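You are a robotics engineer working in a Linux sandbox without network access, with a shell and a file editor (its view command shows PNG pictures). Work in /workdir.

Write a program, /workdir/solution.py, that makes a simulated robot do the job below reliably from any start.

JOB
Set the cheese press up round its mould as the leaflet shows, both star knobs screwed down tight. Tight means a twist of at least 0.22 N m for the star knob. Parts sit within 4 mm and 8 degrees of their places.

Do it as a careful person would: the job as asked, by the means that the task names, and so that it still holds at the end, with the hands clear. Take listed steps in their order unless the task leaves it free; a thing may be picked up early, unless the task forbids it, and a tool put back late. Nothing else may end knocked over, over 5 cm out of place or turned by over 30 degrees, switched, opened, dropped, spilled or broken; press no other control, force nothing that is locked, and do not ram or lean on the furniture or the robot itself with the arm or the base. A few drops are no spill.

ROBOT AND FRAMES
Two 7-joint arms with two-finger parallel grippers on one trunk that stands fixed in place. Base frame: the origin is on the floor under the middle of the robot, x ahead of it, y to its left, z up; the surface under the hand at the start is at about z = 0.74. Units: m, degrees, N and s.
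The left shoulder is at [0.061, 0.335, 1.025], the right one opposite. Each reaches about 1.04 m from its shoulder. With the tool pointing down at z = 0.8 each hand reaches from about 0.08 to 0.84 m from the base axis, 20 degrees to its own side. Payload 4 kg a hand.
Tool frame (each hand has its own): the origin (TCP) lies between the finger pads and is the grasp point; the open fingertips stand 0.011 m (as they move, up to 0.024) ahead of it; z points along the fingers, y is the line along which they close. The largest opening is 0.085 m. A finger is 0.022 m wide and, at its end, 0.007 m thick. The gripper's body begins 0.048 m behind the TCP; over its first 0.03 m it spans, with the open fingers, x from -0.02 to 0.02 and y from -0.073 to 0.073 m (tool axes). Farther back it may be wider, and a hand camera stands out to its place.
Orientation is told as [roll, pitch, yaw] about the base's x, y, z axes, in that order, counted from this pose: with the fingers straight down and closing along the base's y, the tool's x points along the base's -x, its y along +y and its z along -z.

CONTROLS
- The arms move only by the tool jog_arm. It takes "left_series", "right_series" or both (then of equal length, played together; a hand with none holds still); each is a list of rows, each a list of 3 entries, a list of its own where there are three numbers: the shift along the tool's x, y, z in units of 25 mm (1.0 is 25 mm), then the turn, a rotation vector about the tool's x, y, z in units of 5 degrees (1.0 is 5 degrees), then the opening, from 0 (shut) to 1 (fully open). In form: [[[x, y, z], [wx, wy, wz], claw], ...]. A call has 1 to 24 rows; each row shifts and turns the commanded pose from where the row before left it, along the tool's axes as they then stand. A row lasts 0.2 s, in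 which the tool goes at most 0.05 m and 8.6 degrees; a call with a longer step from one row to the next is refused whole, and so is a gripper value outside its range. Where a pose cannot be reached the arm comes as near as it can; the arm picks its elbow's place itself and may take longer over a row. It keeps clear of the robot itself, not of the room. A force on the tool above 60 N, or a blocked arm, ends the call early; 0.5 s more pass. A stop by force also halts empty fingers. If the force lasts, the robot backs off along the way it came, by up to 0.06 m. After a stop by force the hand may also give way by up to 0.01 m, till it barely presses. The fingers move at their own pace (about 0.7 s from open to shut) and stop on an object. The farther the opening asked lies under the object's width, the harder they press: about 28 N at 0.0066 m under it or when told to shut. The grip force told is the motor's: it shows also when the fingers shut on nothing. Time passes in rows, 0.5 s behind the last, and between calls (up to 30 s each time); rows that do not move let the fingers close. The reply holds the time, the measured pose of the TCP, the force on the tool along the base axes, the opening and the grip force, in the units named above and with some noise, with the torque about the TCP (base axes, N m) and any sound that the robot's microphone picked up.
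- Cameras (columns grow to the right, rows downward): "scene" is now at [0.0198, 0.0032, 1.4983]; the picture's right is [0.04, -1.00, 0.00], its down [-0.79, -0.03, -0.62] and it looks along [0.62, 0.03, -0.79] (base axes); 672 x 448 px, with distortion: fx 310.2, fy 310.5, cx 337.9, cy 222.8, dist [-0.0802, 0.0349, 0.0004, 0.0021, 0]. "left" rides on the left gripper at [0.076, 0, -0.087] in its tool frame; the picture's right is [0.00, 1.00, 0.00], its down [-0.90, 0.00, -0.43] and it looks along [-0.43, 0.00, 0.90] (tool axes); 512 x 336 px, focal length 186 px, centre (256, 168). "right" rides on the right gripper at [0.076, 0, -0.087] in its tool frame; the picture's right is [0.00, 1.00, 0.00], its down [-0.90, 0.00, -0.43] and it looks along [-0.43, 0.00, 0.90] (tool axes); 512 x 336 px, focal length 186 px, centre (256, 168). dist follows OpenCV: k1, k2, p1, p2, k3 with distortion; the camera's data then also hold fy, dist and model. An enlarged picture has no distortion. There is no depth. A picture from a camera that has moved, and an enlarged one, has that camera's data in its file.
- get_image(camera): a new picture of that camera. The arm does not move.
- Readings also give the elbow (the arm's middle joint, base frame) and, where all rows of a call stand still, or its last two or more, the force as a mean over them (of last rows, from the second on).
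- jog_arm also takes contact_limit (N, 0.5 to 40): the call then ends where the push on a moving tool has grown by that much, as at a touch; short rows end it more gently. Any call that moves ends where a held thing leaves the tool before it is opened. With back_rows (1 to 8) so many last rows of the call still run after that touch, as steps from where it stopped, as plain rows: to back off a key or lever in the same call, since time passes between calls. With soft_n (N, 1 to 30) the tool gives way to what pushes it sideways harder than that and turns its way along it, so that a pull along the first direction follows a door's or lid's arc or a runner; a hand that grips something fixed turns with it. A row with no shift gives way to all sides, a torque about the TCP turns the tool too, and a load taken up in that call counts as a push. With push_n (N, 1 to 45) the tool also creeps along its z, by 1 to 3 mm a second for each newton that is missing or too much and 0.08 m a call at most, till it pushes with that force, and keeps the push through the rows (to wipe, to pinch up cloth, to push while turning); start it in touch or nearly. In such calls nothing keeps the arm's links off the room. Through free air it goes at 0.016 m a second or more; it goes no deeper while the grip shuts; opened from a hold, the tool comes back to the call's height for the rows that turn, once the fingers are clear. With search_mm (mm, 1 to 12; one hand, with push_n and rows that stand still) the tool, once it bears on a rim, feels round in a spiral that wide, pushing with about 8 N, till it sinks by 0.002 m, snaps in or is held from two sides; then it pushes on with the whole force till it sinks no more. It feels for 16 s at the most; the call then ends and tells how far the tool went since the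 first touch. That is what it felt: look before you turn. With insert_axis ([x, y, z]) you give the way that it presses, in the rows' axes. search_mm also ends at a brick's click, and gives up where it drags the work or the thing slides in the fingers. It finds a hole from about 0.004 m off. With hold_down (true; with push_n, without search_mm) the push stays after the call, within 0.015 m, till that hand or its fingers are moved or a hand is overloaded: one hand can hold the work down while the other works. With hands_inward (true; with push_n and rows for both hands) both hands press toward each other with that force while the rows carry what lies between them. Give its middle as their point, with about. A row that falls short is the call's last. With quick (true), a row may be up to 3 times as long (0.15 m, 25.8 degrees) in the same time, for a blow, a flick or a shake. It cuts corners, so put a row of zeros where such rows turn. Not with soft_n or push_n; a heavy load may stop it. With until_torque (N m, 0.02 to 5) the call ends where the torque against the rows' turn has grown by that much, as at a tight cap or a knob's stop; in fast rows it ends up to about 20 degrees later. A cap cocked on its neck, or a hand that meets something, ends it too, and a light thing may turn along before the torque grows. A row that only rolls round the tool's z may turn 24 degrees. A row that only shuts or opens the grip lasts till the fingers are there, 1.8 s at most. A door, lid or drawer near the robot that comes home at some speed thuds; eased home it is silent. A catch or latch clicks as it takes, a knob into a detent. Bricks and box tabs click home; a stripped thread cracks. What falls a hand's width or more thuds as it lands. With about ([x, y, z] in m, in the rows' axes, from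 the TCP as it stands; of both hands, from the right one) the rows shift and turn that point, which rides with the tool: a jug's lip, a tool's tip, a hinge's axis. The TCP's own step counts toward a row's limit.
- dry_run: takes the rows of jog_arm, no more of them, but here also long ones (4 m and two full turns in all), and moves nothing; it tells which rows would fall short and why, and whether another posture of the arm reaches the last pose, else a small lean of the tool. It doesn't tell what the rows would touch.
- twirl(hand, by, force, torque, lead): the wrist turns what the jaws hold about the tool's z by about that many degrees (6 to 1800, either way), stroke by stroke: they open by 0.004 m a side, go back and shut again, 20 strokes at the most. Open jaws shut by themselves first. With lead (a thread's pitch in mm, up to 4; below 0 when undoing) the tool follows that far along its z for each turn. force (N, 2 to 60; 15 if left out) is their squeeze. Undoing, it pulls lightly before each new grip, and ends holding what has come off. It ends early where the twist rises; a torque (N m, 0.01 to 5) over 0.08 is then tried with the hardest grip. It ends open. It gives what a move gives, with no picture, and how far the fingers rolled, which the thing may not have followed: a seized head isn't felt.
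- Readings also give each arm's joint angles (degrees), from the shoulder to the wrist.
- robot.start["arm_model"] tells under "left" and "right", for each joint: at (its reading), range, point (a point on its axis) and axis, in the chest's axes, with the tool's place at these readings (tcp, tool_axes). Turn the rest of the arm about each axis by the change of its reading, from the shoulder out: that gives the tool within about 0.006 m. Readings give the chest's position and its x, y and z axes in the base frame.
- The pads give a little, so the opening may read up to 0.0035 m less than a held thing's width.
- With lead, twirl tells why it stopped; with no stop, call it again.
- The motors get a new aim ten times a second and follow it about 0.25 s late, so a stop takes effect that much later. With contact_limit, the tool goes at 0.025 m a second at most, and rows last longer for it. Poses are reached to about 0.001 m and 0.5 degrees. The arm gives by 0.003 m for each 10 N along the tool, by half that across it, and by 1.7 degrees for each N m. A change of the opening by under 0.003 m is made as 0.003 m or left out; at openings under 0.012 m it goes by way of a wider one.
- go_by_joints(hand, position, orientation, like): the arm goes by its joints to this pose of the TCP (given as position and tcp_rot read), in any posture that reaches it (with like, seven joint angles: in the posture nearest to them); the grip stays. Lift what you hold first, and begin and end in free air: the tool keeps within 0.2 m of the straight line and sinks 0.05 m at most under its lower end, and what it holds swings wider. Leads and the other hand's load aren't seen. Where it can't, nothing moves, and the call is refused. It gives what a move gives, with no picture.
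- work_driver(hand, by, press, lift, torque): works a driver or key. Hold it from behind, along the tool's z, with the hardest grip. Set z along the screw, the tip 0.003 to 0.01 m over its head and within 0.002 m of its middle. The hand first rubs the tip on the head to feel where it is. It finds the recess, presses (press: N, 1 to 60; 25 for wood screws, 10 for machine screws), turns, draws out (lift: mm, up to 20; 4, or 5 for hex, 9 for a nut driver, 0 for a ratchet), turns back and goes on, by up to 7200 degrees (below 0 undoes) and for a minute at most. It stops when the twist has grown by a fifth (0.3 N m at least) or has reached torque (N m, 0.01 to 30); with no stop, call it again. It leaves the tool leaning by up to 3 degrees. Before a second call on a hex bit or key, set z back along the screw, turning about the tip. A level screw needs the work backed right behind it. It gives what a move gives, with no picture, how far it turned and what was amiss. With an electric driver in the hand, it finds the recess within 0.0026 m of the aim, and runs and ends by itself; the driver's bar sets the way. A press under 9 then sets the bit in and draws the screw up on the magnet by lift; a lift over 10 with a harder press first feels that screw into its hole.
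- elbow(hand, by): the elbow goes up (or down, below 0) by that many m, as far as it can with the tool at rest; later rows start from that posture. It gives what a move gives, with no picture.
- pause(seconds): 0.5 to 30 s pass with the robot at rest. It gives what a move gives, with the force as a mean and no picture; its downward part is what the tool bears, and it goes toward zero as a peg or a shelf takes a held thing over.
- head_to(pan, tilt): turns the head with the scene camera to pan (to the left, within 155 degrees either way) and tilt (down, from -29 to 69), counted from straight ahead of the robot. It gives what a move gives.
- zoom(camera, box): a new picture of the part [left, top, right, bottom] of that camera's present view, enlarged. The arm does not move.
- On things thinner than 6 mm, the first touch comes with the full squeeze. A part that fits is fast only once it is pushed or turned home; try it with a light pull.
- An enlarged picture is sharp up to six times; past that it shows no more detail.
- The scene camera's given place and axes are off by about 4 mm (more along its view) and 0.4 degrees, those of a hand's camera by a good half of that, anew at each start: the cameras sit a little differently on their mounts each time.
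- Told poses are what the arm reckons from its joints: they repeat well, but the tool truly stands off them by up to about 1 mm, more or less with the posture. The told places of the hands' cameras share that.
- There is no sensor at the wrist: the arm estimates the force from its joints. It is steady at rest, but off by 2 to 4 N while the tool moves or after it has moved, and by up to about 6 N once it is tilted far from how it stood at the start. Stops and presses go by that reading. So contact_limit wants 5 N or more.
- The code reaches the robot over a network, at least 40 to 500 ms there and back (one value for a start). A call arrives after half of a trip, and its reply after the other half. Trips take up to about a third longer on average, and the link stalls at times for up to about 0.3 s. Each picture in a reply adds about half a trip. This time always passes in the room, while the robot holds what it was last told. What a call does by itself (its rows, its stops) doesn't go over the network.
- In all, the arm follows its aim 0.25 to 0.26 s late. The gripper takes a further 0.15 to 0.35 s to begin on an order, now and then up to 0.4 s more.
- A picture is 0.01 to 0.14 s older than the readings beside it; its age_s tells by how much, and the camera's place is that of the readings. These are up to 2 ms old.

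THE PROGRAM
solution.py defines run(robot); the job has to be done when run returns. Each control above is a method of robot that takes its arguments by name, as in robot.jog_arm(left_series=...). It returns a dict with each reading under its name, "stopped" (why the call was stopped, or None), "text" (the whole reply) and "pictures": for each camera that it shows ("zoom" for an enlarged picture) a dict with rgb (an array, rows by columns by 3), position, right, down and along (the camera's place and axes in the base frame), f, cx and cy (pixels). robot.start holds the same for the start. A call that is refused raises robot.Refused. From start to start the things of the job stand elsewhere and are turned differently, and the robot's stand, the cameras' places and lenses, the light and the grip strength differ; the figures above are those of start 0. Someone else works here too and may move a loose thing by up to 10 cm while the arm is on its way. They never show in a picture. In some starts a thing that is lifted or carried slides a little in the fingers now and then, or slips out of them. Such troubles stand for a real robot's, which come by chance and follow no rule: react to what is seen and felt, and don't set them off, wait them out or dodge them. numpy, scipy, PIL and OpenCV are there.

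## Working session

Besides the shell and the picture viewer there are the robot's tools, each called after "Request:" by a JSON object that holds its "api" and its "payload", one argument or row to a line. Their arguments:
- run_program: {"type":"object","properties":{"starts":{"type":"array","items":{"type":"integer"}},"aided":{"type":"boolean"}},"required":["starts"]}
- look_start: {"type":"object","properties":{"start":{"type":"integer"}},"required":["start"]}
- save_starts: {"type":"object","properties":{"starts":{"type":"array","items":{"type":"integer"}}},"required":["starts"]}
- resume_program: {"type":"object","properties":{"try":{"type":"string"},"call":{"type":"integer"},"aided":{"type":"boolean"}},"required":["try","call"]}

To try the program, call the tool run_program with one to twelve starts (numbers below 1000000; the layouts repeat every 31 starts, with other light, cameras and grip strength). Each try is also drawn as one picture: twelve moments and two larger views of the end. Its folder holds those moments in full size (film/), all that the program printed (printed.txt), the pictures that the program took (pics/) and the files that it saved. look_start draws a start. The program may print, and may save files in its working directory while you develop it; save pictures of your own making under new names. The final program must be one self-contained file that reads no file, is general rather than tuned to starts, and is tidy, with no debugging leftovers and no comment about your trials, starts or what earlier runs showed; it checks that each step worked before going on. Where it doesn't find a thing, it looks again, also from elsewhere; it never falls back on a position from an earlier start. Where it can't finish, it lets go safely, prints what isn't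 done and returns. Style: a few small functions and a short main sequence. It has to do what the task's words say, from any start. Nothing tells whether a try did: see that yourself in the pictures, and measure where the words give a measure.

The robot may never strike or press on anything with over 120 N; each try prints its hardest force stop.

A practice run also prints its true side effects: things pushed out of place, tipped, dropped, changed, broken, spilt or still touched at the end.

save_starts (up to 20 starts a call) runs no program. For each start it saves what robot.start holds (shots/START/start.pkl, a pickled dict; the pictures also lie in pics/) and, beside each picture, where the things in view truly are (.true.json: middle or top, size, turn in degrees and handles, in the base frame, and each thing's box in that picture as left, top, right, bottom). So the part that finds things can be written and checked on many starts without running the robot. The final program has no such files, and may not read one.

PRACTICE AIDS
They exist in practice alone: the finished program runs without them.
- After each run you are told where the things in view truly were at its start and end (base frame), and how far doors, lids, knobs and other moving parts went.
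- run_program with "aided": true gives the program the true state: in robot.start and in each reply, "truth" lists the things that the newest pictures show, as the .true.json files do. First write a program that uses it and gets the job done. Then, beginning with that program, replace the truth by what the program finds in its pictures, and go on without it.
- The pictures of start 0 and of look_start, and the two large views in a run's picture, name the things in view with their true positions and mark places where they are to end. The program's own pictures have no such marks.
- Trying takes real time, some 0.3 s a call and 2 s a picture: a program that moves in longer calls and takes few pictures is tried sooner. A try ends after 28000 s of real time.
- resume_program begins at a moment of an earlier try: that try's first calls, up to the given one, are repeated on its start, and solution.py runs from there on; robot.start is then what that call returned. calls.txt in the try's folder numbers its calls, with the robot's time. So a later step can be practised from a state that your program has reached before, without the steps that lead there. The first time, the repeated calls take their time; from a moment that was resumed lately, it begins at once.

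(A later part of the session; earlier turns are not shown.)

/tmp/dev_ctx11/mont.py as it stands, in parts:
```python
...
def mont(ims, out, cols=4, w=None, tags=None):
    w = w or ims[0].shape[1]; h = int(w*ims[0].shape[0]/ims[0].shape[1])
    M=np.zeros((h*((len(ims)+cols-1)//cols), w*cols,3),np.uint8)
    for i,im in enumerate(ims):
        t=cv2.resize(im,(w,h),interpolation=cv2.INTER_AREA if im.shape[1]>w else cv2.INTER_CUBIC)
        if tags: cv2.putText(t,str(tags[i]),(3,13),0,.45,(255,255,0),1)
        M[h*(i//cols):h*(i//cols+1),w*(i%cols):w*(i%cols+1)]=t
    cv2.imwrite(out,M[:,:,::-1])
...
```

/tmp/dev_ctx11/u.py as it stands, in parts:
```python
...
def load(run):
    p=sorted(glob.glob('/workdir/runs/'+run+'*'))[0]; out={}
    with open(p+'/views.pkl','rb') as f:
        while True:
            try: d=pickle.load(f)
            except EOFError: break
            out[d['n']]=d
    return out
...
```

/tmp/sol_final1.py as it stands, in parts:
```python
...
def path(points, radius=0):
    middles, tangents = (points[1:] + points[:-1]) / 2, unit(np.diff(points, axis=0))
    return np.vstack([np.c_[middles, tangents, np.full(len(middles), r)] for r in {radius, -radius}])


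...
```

Request:
{"api": "run_program", "payload": {
  "starts": [24,25,26,27,28,29,30,229,232,235,238,240]
}}

```text
start 24: the program ran to its end; ended at 2256 s after 1009 calls; force stops 0; side effects: none; picture: runs/038_start24/film.png
truly, at the start (base frame, m): cheese press base middle [0.685, -0.014, 0.834], turned -88.0 degrees; whey tray middle [0.714, 0.172, 0.76], turned -88.0 degrees; filled cheese mould middle [0.736, -0.197, 0.775], turned -88.0 degrees; blue follower disc middle [0.784, -0.374, 0.766], turned 149.0 degrees; pusher block middle [0.777, 0.305, 0.767], turned 29.0 degrees; pale pressure bar middle [0.583, -0.017, 0.765], turned -88.0 degrees; red gauge pin middle [0.647, -0.205, 0.782], turned -88.0 degrees; spring cup middle [0.563, 0.208, 0.755], turned -179.0 degrees; steel spring middle [0.497, 0.357, 0.765], turned -169.0 degrees; spring cup middle [0.614, -0.218, 0.755], turned -87.0 degrees; steel spring middle [0.772, -0.289, 0.765], turned 62.0 degrees; dark top bar middle [0.511, -0.076, 0.761], turned -91.0 degrees; star knob middle [0.475, 0.222, 0.751], turned 135.0 degrees; star knob middle [0.545, -0.403, 0.759], turned 149.0 degrees; grey parts board middle [0.645, -0.015, 0.752], turned -88.0 degrees
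truly, at the end (base frame, m): cheese press base middle [0.681, -0.014, 0.834], turned -91.0 degrees; whey tray middle [0.681, -0.014, 0.781], turned -52.0 degrees; filled cheese mould middle [0.68, -0.015, 0.799], turned 10.0 degrees; blue follower disc middle [0.679, -0.015, 0.82], turned -108.0 degrees; pusher block middle [0.679, -0.015, 0.829], turned 52.0 degrees; pale pressure bar middle [0.681, -0.013, 0.853], turned -90.0 degrees; red gauge pin middle [0.681, -0.013, 0.881], turned 10.0 degrees; spring cup middle [0.681, 0.068, 0.865], turned 40.0 degrees; steel spring middle [0.681, 0.068, 0.879], turned 70.0 degrees; spring cup middle [0.68, -0.095, 0.865], turned -166.0 degrees; steel spring middle [0.68, -0.094, 0.879], turned 20.0 degrees; dark top bar middle [0.68, -0.013, 0.9], turned 90.0 degrees; star knob middle [0.682, 0.068, 0.915], turned 70.0 degrees; star knob middle [0.68, -0.096, 0.915], turned 122.0 degrees
Trying again: the knob slipped out.
Trying again: the knob slipped out.
Trying again: the knob is not where it was expected.
Trying again: the knob is not where it was expected.
Trying again: the knob is not where it was expected.
The press is set up and both knobs are tight.

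start 25: the program ran to its end; ended at 2621 s after 1044 calls; force stops 0; side effects: none; picture: runs/038_start25/film.png
truly, at the start (base frame, m): cheese press base middle [0.635, -0.01, 0.834], turned -90.0 degrees; whey tray middle [0.67, 0.175, 0.76], turned -90.0 degrees; filled cheese mould middle [0.673, -0.184, 0.775], turned 106.0 degrees; blue follower disc middle [0.645, -0.317, 0.766], turned 174.0 degrees; pusher block middle [0.674, 0.308, 0.767], turned 11.0 degrees; pale pressure bar middle [0.532, 0.037, 0.765], turned 91.0 degrees; red gauge pin middle [0.59, -0.2, 0.782], turned -90.0 degrees; spring cup middle [0.59, 0.385, 0.753], turned -140.0 degrees; steel spring middle [0.49, 0.236, 0.765], turned 52.0 degrees; spring cup middle [0.431, -0.256, 0.745], turned 72.0 degrees; steel spring middle [0.653, -0.433, 0.751], turned -180.0 degrees; dark top bar middle [0.449, 0.04, 0.758], turned -81.0 degrees; star knob middle [0.437, 0.315, 0.755], turned -65.0 degrees; star knob middle [0.57, -0.348, 0.759], turned -145.0 degrees; grey parts board middle [0.595, -0.01, 0.752], turned -90.0 degrees
truly, at the end (base frame, m): cheese press base middle [0.634, -0.01, 0.834], turned -91.0 degrees; whey tray middle [0.634, -0.01, 0.781], turned -57.0 degrees; filled cheese mould middle [0.633, -0.01, 0.8], turned -64.0 degrees; blue follower disc middle [0.634, -0.01, 0.821], turned -161.0 degrees; pusher block middle [0.634, -0.01, 0.83], turned -155.0 degrees; pale pressure bar middle [0.635, -0.009, 0.854], turned 89.0 degrees; red gauge pin middle [0.634, -0.01, 0.882], turned 70.0 degrees; spring cup middle [0.634, 0.072, 0.866], turned 147.0 degrees; steel spring middle [0.634, 0.072, 0.88], turned 167.0 degrees; spring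 cup middle [0.633, -0.091, 0.866], turned 1.0 degrees; steel spring middle [0.632, -0.091, 0.88], turned 162.0 degrees; dark top bar middle [0.634, -0.01, 0.901], turned 89.0 degrees; star knob middle [0.437, 0.315, 0.755], turned -65.0 degrees; star knob middle [0.634, 0.072, 0.923], turned -16.0 degrees
Trying again: the knob is not where it was expected.
Trying again: the knob is not where it was expected.
Trying again: the knob is not where it was expected.
Trying again: the knob is not where it was expected.
Trying again: the knob is not where it was expected.
Trying again: the knob is not where it was expected.
Trying again: the knob is not where it was expected.
Trying again: the knob is not where it was expected.
Trying again: the knob is not where it was expected.
Trying again: the knob is not where it was expected.
Trying again: the knob is not where it was expected.
Trying again: the knob is not where it was expected.
Trying again: the knob is not where it was expected.
Trying again: the knob is not where it was expected.
Trying again: the knob is not where it was expected.
Trying again: the knob is not where it was expected.
Trying again: the knob is not where it was expected.
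Not done: the knob could not be put in its place. The knobs are not tight. Parts not in place: knob.

start 26: the program ran to its end; ended at 1738 s after 735 calls; force stops 0; side effects: none; picture: runs/038_start26/film.png
truly, at the start (base frame, m): cheese press base middle [0.635, 0.04, 0.834], turned -90.0 degrees; whey tray middle [0.67, 0.225, 0.76], turned -90.0 degrees; filled cheese mould middle [0.707, -0.15, 0.775], turned 67.0 degrees; blue follower disc middle [0.622, -0.316, 0.766], turned -102.0 degrees; pusher block middle [0.766, 0.309, 0.757], turned -50.0 degrees; pale pressure bar middle [0.533, 0.04, 0.765], turned -90.0 degrees; red gauge pin middle [0.59, -0.15, 0.782], turned -90.0 degrees; spring cup middle [0.553, 0.322, 0.755], turned -5.0 degrees; steel spring middle [0.621, 0.353, 0.765], turned 61.0 degrees; spring cup middle [0.431, -0.235, 0.745], turned -138.0 degrees; steel spring middle [0.523, -0.337, 0.765], turned 38.0 degrees; dark top bar middle [0.435, 0.146, 0.752], turned -88.0 degrees; star knob middle [0.512, 0.387, 0.759], turned 143.0 degrees; star knob middle [0.721, -0.321, 0.759], turned -93.0 degrees; grey parts board middle [0.595, 0.04, 0.752], turned -90.0 degrees
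truly, at the end (base frame, m): cheese press base middle [0.633, 0.04, 0.834], turned -100.0 degrees; whey tray middle [0.633, 0.04, 0.781], turned -47.0 degrees; filled cheese mould middle [0.633, 0.04, 0.799], turned -63.0 degrees; blue follower disc middle [0.633, 0.039, 0.82], turned 62.0 degrees; pusher block middle [0.633, 0.038, 0.829], turned -5.0 degrees; pale pressure bar middle [0.633, 0.04, 0.853], turned -100.0 degrees; red gauge pin middle [0.633, 0.039, 0.881], turned 11.0 degrees; spring cup middle [0.647, 0.121, 0.865], turned -125.0 degrees; steel spring middle [0.647, 0.121, 0.879], turned -130.0 degrees; spring cup middle [0.619, -0.04, 0.865], turned 4.0 degrees; steel spring middle [0.619, -0.039, 0.879], turned 28.0 degrees; dark top bar middle [0.633, 0.04, 0.9], turned 80.0 degrees; star knob middle [0.648, 0.121, 0.915], turned 71.0 degrees; star knob middle [0.619, -0.04, 0.915], turned -47.0 degrees
Trying again: the follower is not where it was expected.
Trying again: the spring does not sit right.
The press is set up and both knobs are tight.

start 27: the program ran to its end; ended at 1888 s after 803 calls; force stops 0; side effects: none; picture: runs/038_start27/film.png
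truly, at the start (base frame, m): cheese press base middle [0.688, 0.029, 0.834], turned -90.0 degrees; whey tray middle [0.704, 0.227, 0.76], turned 105.0 degrees; filled cheese mould middle [0.75, -0.173, 0.775], turned -167.0 degrees; blue follower disc middle [0.764, -0.336, 0.766], turned -61.0 degrees; pusher block middle [0.758, 0.339, 0.767], turned -151.0 degrees; pale pressure bar middle [0.586, 0.029, 0.765], turned -90.0 degrees; red gauge pin middle [0.642, -0.161, 0.782], turned -90.0 degrees; spring cup middle [0.565, 0.3, 0.755], turned 86.0 degrees; steel spring middle [0.505, 0.24, 0.765], turned -62.0 degrees; spring cup middle [0.489, -0.182, 0.751], turned -169.0 degrees; steel spring middle [0.783, -0.252, 0.765], turned 75.0 degrees; dark top bar middle [0.533, 0.029, 0.764], turned -90.0 degrees; star knob middle [0.55, 0.395, 0.759], turned 20.0 degrees; star knob middle [0.572, -0.311, 0.759], turned -135.0 degrees; grey parts board middle [0.648, 0.029, 0.752], turned -90.0 degrees
truly, at the end (base frame, m): cheese press base middle [0.68, 0.027, 0.834], turned -93.0 degrees; whey tray middle [0.68, 0.027, 0.781], turned 139.0 degrees; filled cheese mould middle [0.679, 0.027, 0.799], turned -90.0 degrees; blue follower disc middle [0.679, 0.027, 0.82], turned 20.0 degrees; pusher block middle [0.679, 0.028, 0.829], turned -104.0 degrees; pale pressure bar middle [0.68, 0.028, 0.853], turned -93.0 degrees; red gauge pin middle [0.68, 0.028, 0.881], turned -12.0 degrees; spring cup middle [0.684, 0.11, 0.865], turned -176.0 degrees; steel spring middle [0.684, 0.11, 0.879], turned 178.0 degrees; spring cup middle [0.676, -0.054, 0.865], turned 46.0 degrees; steel spring middle [0.677, -0.054, 0.879], turned 89.0 degrees; dark top bar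 middle [0.68, 0.028, 0.9], turned -93.0 degrees; star knob middle [0.685, 0.109, 0.915], turned -144.0 degrees; star knob middle [0.676, -0.054, 0.915], turned -104.0 degrees
The press is set up and both knobs are tight.

start 28: the program ran to its end; ended at 2056 s after 727 calls; force stops 0; side effects: none; picture: runs/038_start28/film.png
truly, at the start (base frame, m): cheese press base middle [0.69, -0.04, 0.834], turned -89.0 degrees; whey tray middle [0.65, 0.333, 0.76], turned -115.0 degrees; filled cheese mould middle [0.761, -0.231, 0.775], turned 86.0 degrees; blue follower disc middle [0.631, -0.405, 0.766], turned -70.0 degrees; pusher block middle [0.789, 0.298, 0.767], turned -24.0 degrees; pale pressure bar middle [0.588, -0.041, 0.765], turned -89.0 degrees; red gauge pin middle [0.647, -0.23, 0.782], turned -89.0 degrees; spring cup middle [0.494, 0.166, 0.753], turned -81.0 degrees; steel spring middle [0.683, 0.154, 0.765], turned -127.0 degrees; spring cup middle [0.586, -0.219, 0.755], turned 146.0 degrees; steel spring middle [0.681, -0.337, 0.765], turned 175.0 degrees; dark top bar middle [0.535, -0.041, 0.764], turned -89.0 degrees; star knob middle [0.488, 0.242, 0.754], turned 61.0 degrees; star knob middle [0.733, -0.413, 0.759], turned 26.0 degrees; grey parts board middle [0.65, -0.04, 0.752], turned -89.0 degrees; cheese press leaflet middle [0.926, -0.035, 0.873], turned -91.0 degrees
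truly, at the end (base frame, m): cheese press base middle [0.684, -0.035, 0.834], turned -93.0 degrees; whey tray middle [0.684, -0.036, 0.781], turned -33.0 degrees; filled cheese mould middle [0.684, -0.037, 0.8], turned 158.0 degrees; blue follower disc middle [0.684, -0.038, 0.821], turned 45.0 degrees; pusher block middle [0.684, -0.039, 0.83], turned -43.0 degrees; pale pressure bar middle [0.684, -0.035, 0.855], turned -94.0 degrees; red gauge pin middle [0.647, -0.23, 0.782], turned -89.0 degrees; spring cup middle [0.688, 0.047, 0.86], turned 21.0 degrees; steel spring middle [0.687, 0.048, 0.874], turned -87.0 degrees; spring cup middle [0.679, -0.117, 0.875], turned 67.0 degrees; steel spring middle [0.677, -0.343, 0.765], turned -176.0 degrees; dark top bar middle [0.535, -0.041, 0.764], turned -89.0 degrees; star knob middle [0.486, 0.242, 0.753], turned 61.0 degrees; star knob middle [0.739, -0.34, 0.759], turned 27.0 degrees
Trying again: the spring does not sit right.
Trying again: the spring does not go in.
Trying again: the spring does not go in.
Trying again: the spring does not go in.
Trying again: the spring does not go in.
Trying again: the spring does not go in.
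Trying again: the spring does not go in.
Trying again: the spring does not go in.
Trying again: the spring does not go in.
Not done: the spring could not be put in its place. The knobs are not tight. Parts not in place: spring, spring, pin, dark bar, knob, knob.

start 29: the program ran to its end; ended at 2044 s after 821 calls; force stops 0; side effects: none; picture: runs/038_start29/film.png
truly, at the start (base frame, m): cheese press base middle [0.585, -0.01, 0.834], turned -90.0 degrees; whey tray middle [0.559, 0.176, 0.76], turned -96.0 degrees; filled cheese mould middle [0.621, -0.174, 0.775], turned 70.0 degrees; blue follower disc middle [0.674, -0.399, 0.766], turned 109.0 degrees; pusher block middle [0.684, 0.298, 0.767], turned -135.0 degrees; pale pressure bar middle [0.483, -0.01, 0.765], turned -90.0 degrees; red gauge pin middle [0.54, -0.2, 0.782], turned -90.0 degrees; spring cup middle [0.478, -0.169, 0.755], turned -13.0 degrees; steel spring middle [0.614, 0.378, 0.765], turned -36.0 degrees; spring cup middle [0.389, -0.143, 0.752], turned -99.0 degrees; steel spring middle [0.461, -0.43, 0.751], turned -179.0 degrees; dark top bar middle [0.43, -0.01, 0.764], turned -90.0 degrees; star knob middle [0.511, 0.39, 0.751], turned 17.0 degrees; star knob middle [0.633, -0.299, 0.759], turned -151.0 degrees; grey parts board middle [0.545, -0.01, 0.752], turned -90.0 degrees; cheese press leaflet middle [0.822, 0.005, 0.873], turned -88.0 degrees
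truly, at the end (base frame, m): cheese press base middle [0.582, -0.011, 0.834], turned -99.0 degrees; whey tray middle [0.582, -0.011, 0.781], turned -137.0 degrees; filled cheese mould middle [0.583, -0.01, 0.799], turned -50.0 degrees; blue follower disc middle [0.582, -0.011, 0.82], turned -5.0 degrees; pusher block middle [0.581, -0.012, 0.829], turned -3.0 degrees; pale pressure bar middle [0.582, -0.011, 0.853], turned -99.0 degrees; red gauge pin middle [0.582, -0.011, 0.881], turned 70.0 degrees; spring cup middle [0.569, -0.092, 0.865], turned -87.0 degrees; steel spring middle [0.595, 0.071, 0.879], turned 119.0 degrees; spring cup middle [0.595, 0.07, 0.865], turned 155.0 degrees; steel spring middle [0.57, -0.091, 0.879], turned 37.0 degrees; dark top bar middle [0.582, -0.01, 0.9], turned -99.0 degrees; star knob middle [0.595, 0.07, 0.915], turned 75.0 degrees; star knob middle [0.569, -0.092, 0.915], turned -121.0 degrees
Trying again: the mould is not where it was expected.
Trying again: the pale bar does not sit right.
The press is set up and both knobs are tight.

start 30: the program ran to its end; ended at 2220 s after 969 calls; force stops 0; side effects: none; picture: runs/038_start30/film.png
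truly, at the start (base frame, m): cheese press base middle [0.64, -0.013, 0.834], turned -90.0 degrees; whey tray middle [0.669, 0.195, 0.76], turned 3.0 degrees; filled cheese mould middle [0.7, -0.176, 0.775], turned 16.0 degrees; blue follower disc middle [0.729, -0.331, 0.766], turned 5.0 degrees; pusher block middle [0.719, 0.296, 0.767], turned 33.0 degrees; pale pressure bar middle [0.538, -0.014, 0.765], turned -90.0 degrees; red gauge pin middle [0.597, -0.203, 0.782], turned -90.0 degrees; spring cup middle [0.451, 0.279, 0.755], turned 41.0 degrees; steel spring middle [0.492, 0.212, 0.765], turned 55.0 degrees; spring cup middle [0.537, -0.167, 0.755], turned -50.0 degrees; steel spring middle [0.623, -0.363, 0.765], turned -33.0 degrees; dark top bar middle [0.485, -0.014, 0.764], turned -90.0 degrees; star knob middle [0.644, 0.345, 0.759], turned -14.0 degrees; star knob middle [0.533, -0.31, 0.759], turned 10.0 degrees; grey parts board middle [0.6, -0.013, 0.752], turned -90.0 degrees
truly, at the end (base frame, m): cheese press base middle [0.626, -0.018, 0.834], turned -99.0 degrees; whey tray middle [0.626, -0.019, 0.781], turned 43.0 degrees; filled cheese mould middle [0.626, -0.02, 0.799], turned -172.0 degrees; blue follower disc middle [0.626, -0.02, 0.82], turned 48.0 degrees; pusher block middle [0.626, -0.02, 0.829], turned 110.0 degrees; pale pressure bar middle [0.627, -0.018, 0.853], turned -98.0 degrees; red gauge pin middle [0.627, -0.018, 0.881], turned 62.0 degrees; spring cup middle [0.638, 0.063, 0.865], turned -139.0 degrees; steel spring middle [0.638, 0.063, 0.879], turned -57.0 degrees; spring cup middle [0.615, -0.099, 0.865], turned 96.0 degrees; steel spring middle [0.615, -0.098, 0.879], turned 156.0 degrees; dark top bar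 middle [0.627, -0.019, 0.9], turned -98.0 degrees; star knob middle [0.639, 0.063, 0.915], turned 45.0 degrees; star knob middle [0.614, -0.1, 0.915], turned -6.0 degrees
Trying again: the mould slipped out.
Trying again: the spring slipped out.
Trying again: the spring is not where it was expected.
Trying again: no way was found to take the spring.
Trying again: the spring is not where it was expected.
Trying again: the spring is not where it was expected.
The press is set up and both knobs are tight.

start 229: the program ran to its end; ended at 1797 s after 784 calls; force stops 0; side effects: none; picture: runs/038_start229/film.png
truly, at the start (base frame, m): cheese press base middle [0.582, -0.015, 0.834], turned -90.0 degrees; whey tray middle [0.607, 0.157, 0.76], turned 92.0 degrees; filled cheese mould middle [0.703, -0.293, 0.773], turned -75.0 degrees; blue follower disc middle [0.539, -0.3, 0.766], turned -16.0 degrees; pusher block middle [0.649, 0.365, 0.767], turned -55.0 degrees; pale pressure bar middle [0.48, -0.016, 0.765], turned -90.0 degrees; red gauge pin middle [0.537, -0.205, 0.782], turned -90.0 degrees; spring cup middle [0.538, 0.274, 0.755], turned -158.0 degrees; steel spring middle [0.484, 0.3, 0.765], turned 121.0 degrees; spring cup middle [0.395, -0.248, 0.755], turned 93.0 degrees; steel spring middle [0.604, -0.389, 0.765], turned -33.0 degrees; dark top bar middle [0.427, -0.016, 0.764], turned -90.0 degrees; star knob middle [0.441, 0.227, 0.759], turned 176.0 degrees; star knob middle [0.539, -0.376, 0.759], turned -23.0 degrees; grey parts board middle [0.542, -0.015, 0.752], turned -90.0 degrees
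truly, at the end (base frame, m): cheese press base middle [0.568, -0.021, 0.834], turned -99.0 degrees; whey tray middle [0.567, -0.021, 0.781], turned 28.0 degrees; filled cheese mould middle [0.567, -0.021, 0.799], turned 63.0 degrees; blue follower disc middle [0.567, -0.022, 0.82], turned 70.0 degrees; pusher block middle [0.567, -0.022, 0.829], turned -133.0 degrees; pale pressure bar middle [0.567, -0.021, 0.853], turned -99.0 degrees; red gauge pin middle [0.567, -0.021, 0.881], turned 67.0 degrees; spring cup middle [0.58, 0.06, 0.865], turned 147.0 degrees; steel spring middle [0.579, 0.06, 0.879], turned -125.0 degrees; spring cup middle [0.556, -0.102, 0.865], turned 159.0 degrees; steel spring middle [0.556, -0.101, 0.879], turned 84.0 degrees; dark top bar middle [0.568, -0.02, 0.9], turned -99.0 degrees; star knob middle [0.58, 0.06, 0.915], turned -1.0 degrees; star knob middle [0.555, -0.102, 0.915], turned 4.0 degrees
Trying again: the pusher block slipped out.
Trying again: the spring does not sit right.
The press is set up and both knobs are tight.

start 232: the program ran to its end; ended at 1801 s after 752 calls; force stops 0; side effects: none; picture: runs/038_start232/film.png
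truly, at the start (base frame, m): cheese press base middle [0.585, -0.01, 0.834], turned -90.0 degrees; whey tray middle [0.57, 0.178, 0.76], turned 66.0 degrees; filled cheese mould middle [0.63, -0.195, 0.775], turned -90.0 degrees; blue follower disc middle [0.661, -0.292, 0.766], turned 158.0 degrees; pusher block middle [0.728, 0.272, 0.757], turned -157.0 degrees; pale pressure bar middle [0.483, -0.01, 0.765], turned -90.0 degrees; red gauge pin middle [0.54, -0.2, 0.782], turned -90.0 degrees; spring cup middle [0.368, -0.003, 0.745], turned 167.0 degrees; steel spring middle [0.559, 0.283, 0.765], turned -134.0 degrees; spring cup middle [0.482, -0.228, 0.755], turned 92.0 degrees; steel spring middle [0.537, -0.387, 0.765], turned 82.0 degrees; dark top bar middle [0.43, -0.01, 0.764], turned -90.0 degrees; star knob middle [0.447, 0.222, 0.759], turned -124.0 degrees; star knob middle [0.497, -0.32, 0.759], turned 180.0 degrees; grey parts board middle [0.545, -0.01, 0.752], turned -90.0 degrees; cheese press leaflet middle [0.823, 0.015, 0.873], turned -90.0 degrees
truly, at the end (base frame, m): cheese press base middle [0.583, -0.012, 0.834], turned -92.0 degrees; whey tray middle [0.583, -0.012, 0.781], turned 75.0 degrees; filled cheese mould middle [0.582, -0.012, 0.799], turned 94.0 degrees; blue follower disc middle [0.582, -0.012, 0.82], turned -179.0 degrees; pusher block middle [0.581, -0.013, 0.829], turned 86.0 degrees; pale pressure bar middle [0.583, -0.011, 0.853], turned -92.0 degrees; red gauge pin middle [0.583, -0.011, 0.881], turned -111.0 degrees; spring cup middle [0.585, 0.07, 0.865], turned -129.0 degrees; steel spring middle [0.585, 0.071, 0.879], turned -165.0 degrees; spring cup middle [0.581, -0.093, 0.865], turned -159.0 degrees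; steel spring middle [0.581, -0.093, 0.879], turned 151.0 degrees; dark top bar middle [0.583, -0.011, 0.9], turned -91.0 degrees; star knob middle [0.586, 0.07, 0.915], turned 68.0 degrees; star knob middle [0.581, -0.094, 0.915], turned -109.0 degrees
The press is set up and both knobs are tight.

start 235: the program ran to its end; ended at 1765 s after 747 calls; force stops 0; side effects: none; picture: runs/038_start235/film.png
truly, at the start (base frame, m): cheese press base middle [0.577, -0.006, 0.834], turned -91.0 degrees; whey tray middle [0.582, 0.187, 0.76], turned -49.0 degrees; filled cheese mould middle [0.727, -0.29, 0.765], turned 66.0 degrees; blue follower disc middle [0.555, -0.393, 0.766], turned -130.0 degrees; pusher block middle [0.705, 0.363, 0.763], turned -15.0 degrees; pale pressure bar middle [0.475, -0.004, 0.765], turned -91.0 degrees; red gauge pin middle [0.529, -0.195, 0.782], turned -91.0 degrees; spring cup middle [0.489, 0.347, 0.755], turned -42.0 degrees; steel spring middle [0.357, 0.357, 0.751], turned 83.0 degrees; spring cup middle [0.603, -0.165, 0.755], turned -147.0 degrees; steel spring middle [0.541, -0.307, 0.765], turned 25.0 degrees; dark top bar middle [0.422, -0.003, 0.764], turned -91.0 degrees; star knob middle [0.408, 0.287, 0.759], turned -16.0 degrees; star knob middle [0.652, -0.395, 0.759], turned -24.0 degrees; grey parts board middle [0.537, -0.005, 0.752], turned -91.0 degrees; cheese press leaflet middle [0.817, 0.045, 0.873], turned -88.0 degrees
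truly, at the end (base frame, m): cheese press base middle [0.585, -0.007, 0.834], turned -98.0 degrees; whey tray middle [0.585, -0.007, 0.781], turned -111.0 degrees; filled cheese mould middle [0.585, -0.008, 0.799], turned -70.0 degrees; blue follower disc middle [0.585, -0.009, 0.82], turned -22.0 degrees; pusher block middle [0.586, -0.009, 0.829], turned -5.0 degrees; pale pressure bar middle [0.585, -0.006, 0.853], turned -98.0 degrees; red gauge pin middle [0.586, -0.007, 0.881], turned 71.0 degrees; spring cup middle [0.596, 0.075, 0.865], turned -94.0 degrees; steel spring middle [0.596, 0.074, 0.879], turned -24.0 degrees; spring cup middle [0.575, -0.088, 0.865], turned -4.0 degrees; steel spring middle [0.575, -0.087, 0.879], turned 101.0 degrees; dark top bar middle [0.585, -0.007, 0.9], turned -98.0 degrees; star knob middle [0.596, 0.075, 0.915], turned -39.0 degrees; star knob middle [0.574, -0.088, 0.915], turned 122.0 degrees
The press is set up and both knobs are tight.

start 238: the program ran to its end; ended at 1033 s after 392 calls; force stops 17, the hardest at 99 N; side effects: press upper bar is still touched; picture: runs/038_start238/film.png
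truly, at the start (base frame, m): cheese press base middle [0.735, -0.01, 0.834], turned -90.0 degrees; whey tray middle [0.77, 0.175, 0.76], turned -90.0 degrees; filled cheese mould middle [0.78, -0.195, 0.775], turned -90.0 degrees; blue follower disc middle [0.567, -0.278, 0.766], turned -95.0 degrees; pusher block middle [0.787, 0.337, 0.767], turned 95.0 degrees; pale pressure bar middle [0.633, -0.01, 0.765], turned -90.0 degrees; red gauge pin middle [0.69, -0.2, 0.782], turned -90.0 degrees; spring cup middle [0.673, 0.157, 0.755], turned 127.0 degrees; steel spring middle [0.595, 0.354, 0.765], turned -133.0 degrees; spring cup middle [0.692, -0.164, 0.755], turned 53.0 degrees; steel spring middle [0.625, -0.277, 0.765], turned -168.0 degrees; dark top bar middle [0.582, -0.035, 0.764], turned 96.0 degrees; star knob middle [0.609, 0.165, 0.759], turned -145.0 degrees; star knob middle [0.787, -0.366, 0.759], turned -177.0 degrees; grey parts board middle [0.695, -0.01, 0.752], turned -90.0 degrees
truly, at the end (base frame, m): cheese press base middle [0.612, -0.035, 0.839], turned -92.0 degrees; whey tray middle [0.611, -0.034, 0.786], turned -44.0 degrees; filled cheese mould middle [0.611, -0.033, 0.805], turned -49.0 degrees; blue follower disc middle [0.611, -0.032, 0.826], turned -170.0 degrees; pusher block middle [0.611, -0.032, 0.835], turned 122.0 degrees; pale pressure bar middle [0.611, -0.035, 0.86], turned -92.0 degrees; red gauge pin middle [0.603, -0.037, 0.893], turned -19.0 degrees; spring cup middle [0.616, 0.047, 0.881], turned -152.0 degrees; steel spring middle [0.618, 0.047, 0.895], turned 178.0 degrees; spring cup middle [0.609, -0.117, 0.864], turned -38.0 degrees; steel spring middle [0.609, -0.118, 0.878], turned -128.0 degrees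; dark top bar middle [0.601, -0.036, 0.901], turned 96.0 degrees; star knob middle [0.609, 0.165, 0.759], turned -145.0 degrees; star knob middle [0.787, -0.366, 0.759], turned -177.0 degrees; grey parts board middle [0.695, -0.01, 0.752], turned -90.0 degrees; cheese press leaflet middle [0.968, -0.013, 0.873], turned -93.0 degrees
Trying again: the spring cup slipped out.
Trying again: the right arm was stopped on its way.
Trying again: the right arm was stopped on its way.
Trying again: the right arm was stopped on its way.
Trying again: the right arm was stopped on its way.
Trying again: the right arm was stopped on its way.
Trying again: the right arm was stopped on its way.
Trying again: the right arm was stopped on its way.
Trying again: the right arm was stopped on its way.
Trying again: the right arm was stopped on its way.
Not done: the dark bar could not be put in its place. The knobs are not tight. Parts not in place: dark bar, knob, knob.
Trying again: the right arm was stopped on its way.
Trying again: the right arm was stopped on its way.
Trying again: the right arm was stopped on its way.
Trying again: the right arm was stopped on its way.
Trying again: the right arm was stopped on its way.
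Trying again: the right arm was stopped on its way.
Trying again: the right arm was stopped on its way.
Trying again: the right arm was stopped on its way.
Trying again: the right arm was stopped on its way.

start 240: the program ran to its end; ended at 1854 s after 790 calls; force stops 0; side effects: none; picture: runs/038_start240/film.png
truly, at the start (base frame, m): cheese press base middle [0.685, 0.09, 0.834], turned -90.0 degrees; whey tray middle [0.511, 0.281, 0.76], turned 57.0 degrees; filled cheese mould middle [0.73, -0.095, 0.775], turned -90.0 degrees; blue follower disc middle [0.743, -0.186, 0.766], turned -169.0 degrees; pusher block middle [0.761, 0.464, 0.767], turned -60.0 degrees; pale pressure bar middle [0.583, 0.09, 0.765], turned -90.0 degrees; red gauge pin middle [0.64, -0.1, 0.782], turned -90.0 degrees; spring cup middle [0.635, 0.231, 0.755], turned 129.0 degrees; steel spring middle [0.702, 0.446, 0.765], turned 21.0 degrees; spring cup middle [0.477, -0.095, 0.745], turned 90.0 degrees; steel spring middle [0.694, -0.278, 0.765], turned 108.0 degrees; dark top bar middle [0.53, 0.09, 0.764], turned -90.0 degrees; star knob middle [0.691, 0.254, 0.759], turned -29.0 degrees; star knob middle [0.615, -0.23, 0.759], turned 117.0 degrees; grey parts board middle [0.645, 0.09, 0.752], turned -90.0 degrees
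truly, at the end (base frame, m): cheese press base middle [0.675, 0.087, 0.834], turned -102.0 degrees; whey tray middle [0.674, 0.086, 0.781], turned 69.0 degrees; filled cheese mould middle [0.674, 0.087, 0.799], turned -37.0 degrees; blue follower disc middle [0.673, 0.087, 0.82], turned -90.0 degrees; pusher block middle [0.673, 0.086, 0.829], turned -125.0 degrees; pale pressure bar middle [0.675, 0.086, 0.853], turned -102.0 degrees; red gauge pin middle [0.675, 0.086, 0.881], turned -7.0 degrees; spring cup middle [0.692, 0.167, 0.865], turned -114.0 degrees; steel spring middle [0.692, 0.166, 0.879], turned 102.0 degrees; spring cup middle [0.659, 0.006, 0.865], turned -30.0 degrees; steel spring middle [0.659, 0.007, 0.879], turned -148.0 degrees; dark top bar middle [0.676, 0.087, 0.9], turned -102.0 degrees; star knob middle [0.692, 0.167, 0.915], turned -20.0 degrees; star knob middle [0.658, 0.006, 0.915], turned 101.0 degrees
The press is set up and both knobs are tight.
```

```bash
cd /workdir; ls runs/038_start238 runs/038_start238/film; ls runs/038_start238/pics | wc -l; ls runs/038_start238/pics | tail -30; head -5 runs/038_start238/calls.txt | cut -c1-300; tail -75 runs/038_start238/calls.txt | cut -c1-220
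```

```text
runs/038_start238:
calls.txt
film
film.png
pics
printed.txt
solution.py

runs/038_start238/film:
00_0s.png
01_34s.png
02_105s.png
03_133s.png
04_175s.png
05_247s.png
06_309s.png
07_446s.png
08_561s.png
09_695s.png
10_958s.png
11_1033s.png
274
387_zoom.json
387_zoom.png
388_zoom.json
388_zoom.png
391_zoom.json
391_zoom.png
392_zoom.json
392_zoom.png
395_zoom.json
395_zoom.png
397_zoom.json
397_zoom.png
399_zoom.json
399_zoom.png
405_zoom.json
405_zoom.png
406_zoom.json
406_zoom.png
407_zoom.json
407_zoom.png
408_zoom.json
408_zoom.png
413_zoom.json
413_zoom.png
414_zoom.json
414_zoom.png
415_zoom.json
415_zoom.png
416_zoom.json
416_zoom.png
1 0.2 s zoom
2 0.6 s zoom
3 2.7 s jog_arm
4 7.7 s go_by_joints
5 8.0 s zoom
318 862.5 s zoom
319 863.0 s zoom
320 872.2 s elbow
321 875.1 s jog_arm
322 875.3 s zoom
323 879.6 s jog_arm
324 880.0 s zoom
325 886.6 s jog_arm
326 888.2 s elbow
327 888.5 s zoom
328 891.2 s jog_arm
329 893.5 s jog_arm
330 895.1 s jog_arm
331 899.4 s jog_arm
332 899.7 s zoom
333 901.6 s zoom
334 903.4 s zoom
335 905.8 s jog_arm
336 909.4 s jog_arm
337 911.4 s jog_arm
338 914.0 s jog_arm
339 916.9 s jog_arm
340 917.2 s zoom
341 917.6 s zoom
342 922.6 s jog_arm
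343 923.8 s elbow
344 924.1 s zoom
345 924.5 s zoom
346 931.0 s elbow
347 933.7 s jog_arm
348 934.1 s zoom
349 937.9 s jog_arm
350 938.2 s zoom
351 952.7 s jog_arm
352 953.0 s zoom
353 955.8 s jog_arm
354 957.9 s jog_arm
355 959.4 s jog_arm
356 962.8 s jog_arm
357 963.0 s zoom
358 963.4 s zoom
359 966.1 s zoom
360 966.5 s zoom
361 970.2 s jog_arm
362 973.4 s jog_arm
363 974.8 s jog_arm
364 976.7 s jog_arm
365 977.0 s zoom
366 977.4 s zoom
367 979.9 s zoom
368 980.3 s zoom
369 984.1 s jog_arm
370 987.4 s jog_arm
371 999.1 s jog_arm
372 1000.7 s jog_arm
373 1002.0 s jog_arm
374 1004.6 s jog_arm
375 1006.8 s jog_arm
376 1009.7 s jog_arm
377 1011.2 s jog_arm
378 1012.6 s jog_arm
379 1014.1 s jog_arm
380 1015.5 s jog_arm
381 1017.0 s jog_arm
382 1018.5 s jog_arm
383 1019.9 s jog_arm
384 1021.4 s jog_arm
385 1022.8 s jog_arm
386 1024.3 s jog_arm
387 1025.7 s jog_arm
388 1027.1 s jog_arm
389 1028.6 s jog_arm
390 1030.0 s jog_arm
391 1031.5 s jog_arm
392 1033.2 s jog_arm
```

View /workdir/runs/038_start238/film.png

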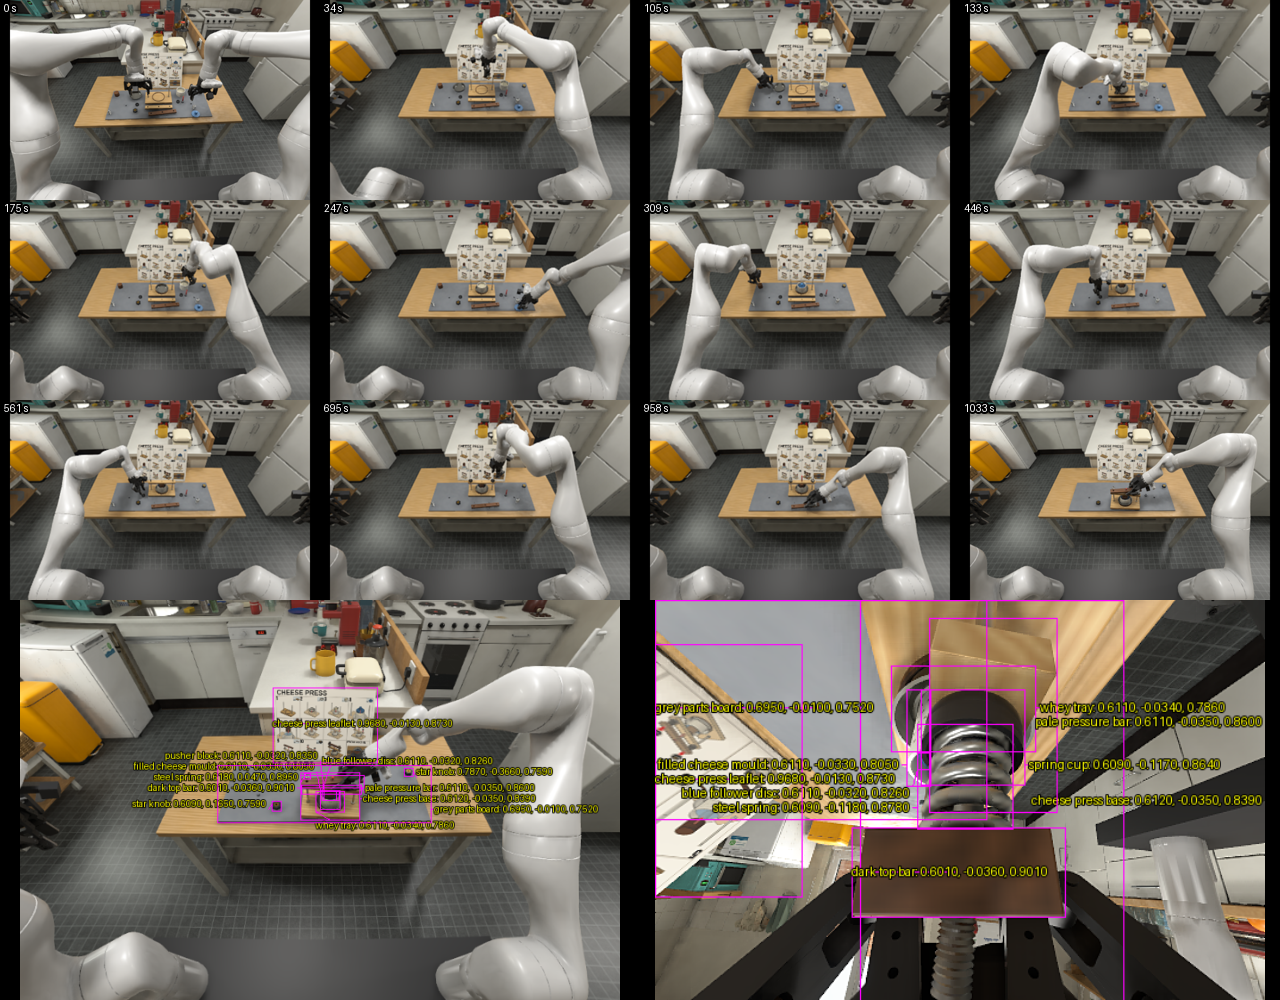

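```bash
cd /workdir && cat dev/u.py; cat dev/mont.py; cat runs/038_start238/pics/416_zoom.json; echo; python3 - <<'E'
import json,glob,numpy as np
for f in sorted(glob.glob('/workdir/runs/038_start238/pics/*.json'))[-16:]:
    j=json.load(open(f)); print(f[-13:], np.round(np.array(j['position'])*1000,1), np.round(j['along'],2), round(j['f']))
E
```

```text
"""offline header: exec(open('/workdir/dev/u.py').read())"""
import glob,os,sys,json
sys.path.insert(0,'/workdir/dev')
from mont import mont
for _f in ['a_geom.py','b_view.py','c_fit.py','d_parts.py','e_arm.py','f_plan.py']+sorted(os.path.basename(x) for x in glob.glob('/workdir/dev/g_*.py'))+['h_job.py','z_dev.py','y_aided.py']:
    exec(compile(open('/workdir/dev/'+_f).read(),_f,'exec'))
def note(*a): print(*[fmt(x) for x in a])
def dev_shot(*a): pass
def load(run):
    p=sorted(glob.glob('/workdir/runs/'+run+'*'))[0]; out={}
    with open(p+'/views.pkl','rb') as f:
        while True:
            try: d=pickle.load(f)
            except EOFError: break
            out[d['n']]=d
    return out
def mk(d,pose=None):
    v=View(dict(d,rgb=cv2.imdecode(d['png'],1)),d['pose'] if pose is None else pose,[] if d['opening'] is None else [fingers(round(d['opening'])).placed(d['tool'])]); v.tool=d['tool']; return v
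def draw(v,shape,pose,col=(0,255,0),k=2,im=None):
    if im is None: im=cv2.resize(v.rgb,None,fx=k,fy=k,interpolation=cv2.INTER_CUBIC)
    for u in v.outline(shape,pose)[1]: cv2.circle(im,tuple(np.round((u+.5)*k-.5).astype(int).tolist()),1,col,-1)
    return im
import sys,pickle,cv2,numpy as np
def mont(ims, out, cols=4, w=None, tags=None):
    w = w or ims[0].shape[1]; h = int(w*ims[0].shape[0]/ims[0].shape[1])
    M=np.zeros((h*((len(ims)+cols-1)//cols), w*cols,3),np.uint8)
    for i,im in enumerate(ims):
        t=cv2.resize(im,(w,h),interpolation=cv2.INTER_AREA if im.shape[1]>w else cv2.INTER_CUBIC)
        if tags: cv2.putText(t,str(tags[i]),(3,13),0,.45,(255,255,0),1)
        M[h*(i//cols):h*(i//cols+1),w*(i%cols):w*(i%cols+1)]=t
    cv2.imwrite(out,M[:,:,::-1])
if __name__=='__main__':
    S=pickle.load(open(sys.argv[1],'rb')); a,b=int(sys.argv[2]),int(sys.argv[3])
    mont([s['rgb'] for s in S[a:b]],'/tmp/m.png',int(sys.argv[4]),int(sys.argv[5]) if len(sys.argv)>5 else None,[s['tag'] for s in S[a:b]])
{"position": [0.6984, -0.1344, 0.9793], "right": [-1.0, 0.0031, 0.0002], "down": [0.0012, 0.3357, 0.9419], "along": [0.0028, 0.9419, -0.3357], "f": 428.8, "cx": 480.2, "cy": 388.0, "age_s": 0.035}
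380_zoom.json [ 738.8  -11.7 1065.7] [-0.05  0.01 -1.  ] 787
387_zoom.json [ 751.2  -77.8 1049.2] [-0.11  0.38 -0.92] 626
388_zoom.json [ 751.2  -77.8 1049.1] [-0.11  0.38 -0.92] 358
391_zoom.json [ 705.9   44.2 1052.2] [ 0.14 -0.32 -0.94] 626
392_zoom.json [ 705.9   44.2 1052. ] [ 0.14 -0.32 -0.94] 360
395_zoom.json [592.2  38.5 978.4] [-0.07 -0.42 -0.9 ] 362
397_zoom.json [655.1 -35.8 978.4] [-0.43  0.   -0.9 ] 362
399_zoom.json [ 592.7 -158.2  826.9] [-0.1   0.94 -0.33] 222
405_zoom.json [ 697.4 -134.7  979.9] [ 0.    0.94 -0.33] 664
406_zoom.json [ 697.3 -134.6  979.8] [ 0.    0.94 -0.33] 269
407_zoom.json [ 697.3 -134.7  979.9] [ 0.    0.94 -0.33] 240
408_zoom.json [ 697.3 -134.7  979.9] [ 0.    0.94 -0.33] 425
413_zoom.json [ 698.4 -134.4  979.3] [ 0.    0.94 -0.34] 664
414_zoom.json [ 698.4 -134.4  979.4] [ 0.    0.94 -0.34] 269
415_zoom.json [ 698.4 -134.4  979.3] [ 0.    0.94 -0.34] 242
416_zoom.json [ 698.4 -134.4  979.3] [ 0.    0.94 -0.34] 429
```

```bash
cd /workdir && python3 - <<'E'
import sys; sys.path.insert(0,'dev')
from mont import mont
import cv2
ns=[395,397,399,405,406,407,408,413,414,415,416]
mont([cv2.imread(f'runs/038_start238/pics/{n}_zoom.png')[:,:,::-1].copy() for n in ns],'/tmp/m.png',3,500,ns)
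E
```

```text
(no output)
```

View /tmp/m.png

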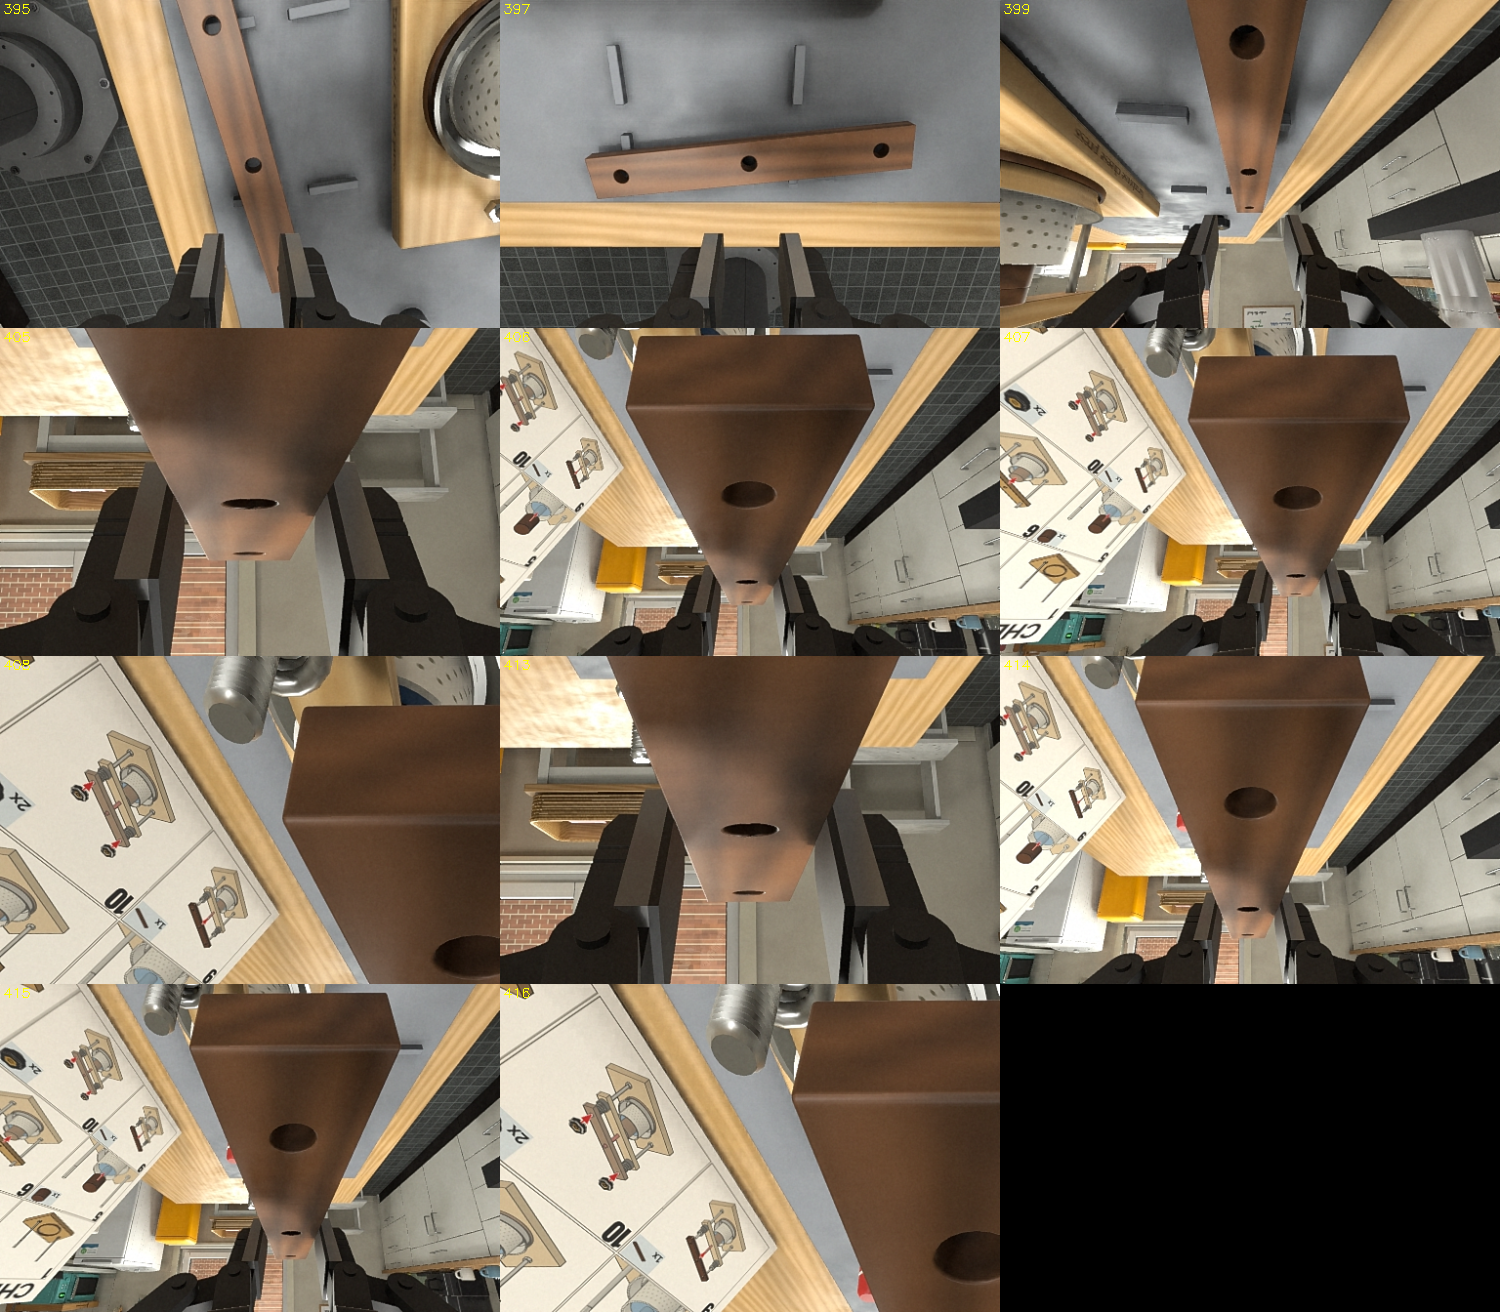

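```bash
cd /workdir && python3 - <<'E'
import json,glob,numpy as np
for run,n in (('25',60),):
  fs=sorted(glob.glob(f'/workdir/runs/038_start{run}/pics/*.json'),key=lambda f:int(f.split('/')[-1].split('_')[0]))
  print(len(fs))
  out=[]
  for f in fs:
    j=json.load(open(f)); p=np.array(j['position'])*1000
    if p[2]<1100 and np.hypot(p[0]-437,p[1]-315)<170: out.append(f.split('/')[-1][:-10]+f":{p.round().astype(int).tolist()}f{round(j['f'])}")
  print(' '.join(out).replace(', ',','))
E
```

```text
505
264:[561,263,917]f759 266:[476,162,906]f701 387:[413,238,917]f716 389:[496,286,917]f715 391:[463,377,917]f716 395:[367,360,917]f715 415:[461,247,917]f715 418:[496,338,917]f720 800:[461,247,916]f712 803:[495,339,916]f714 806:[412,386,918]f718 810:[366,263,917]f719 966:[462,246,917]f716 968:[496,338,916]f715
```

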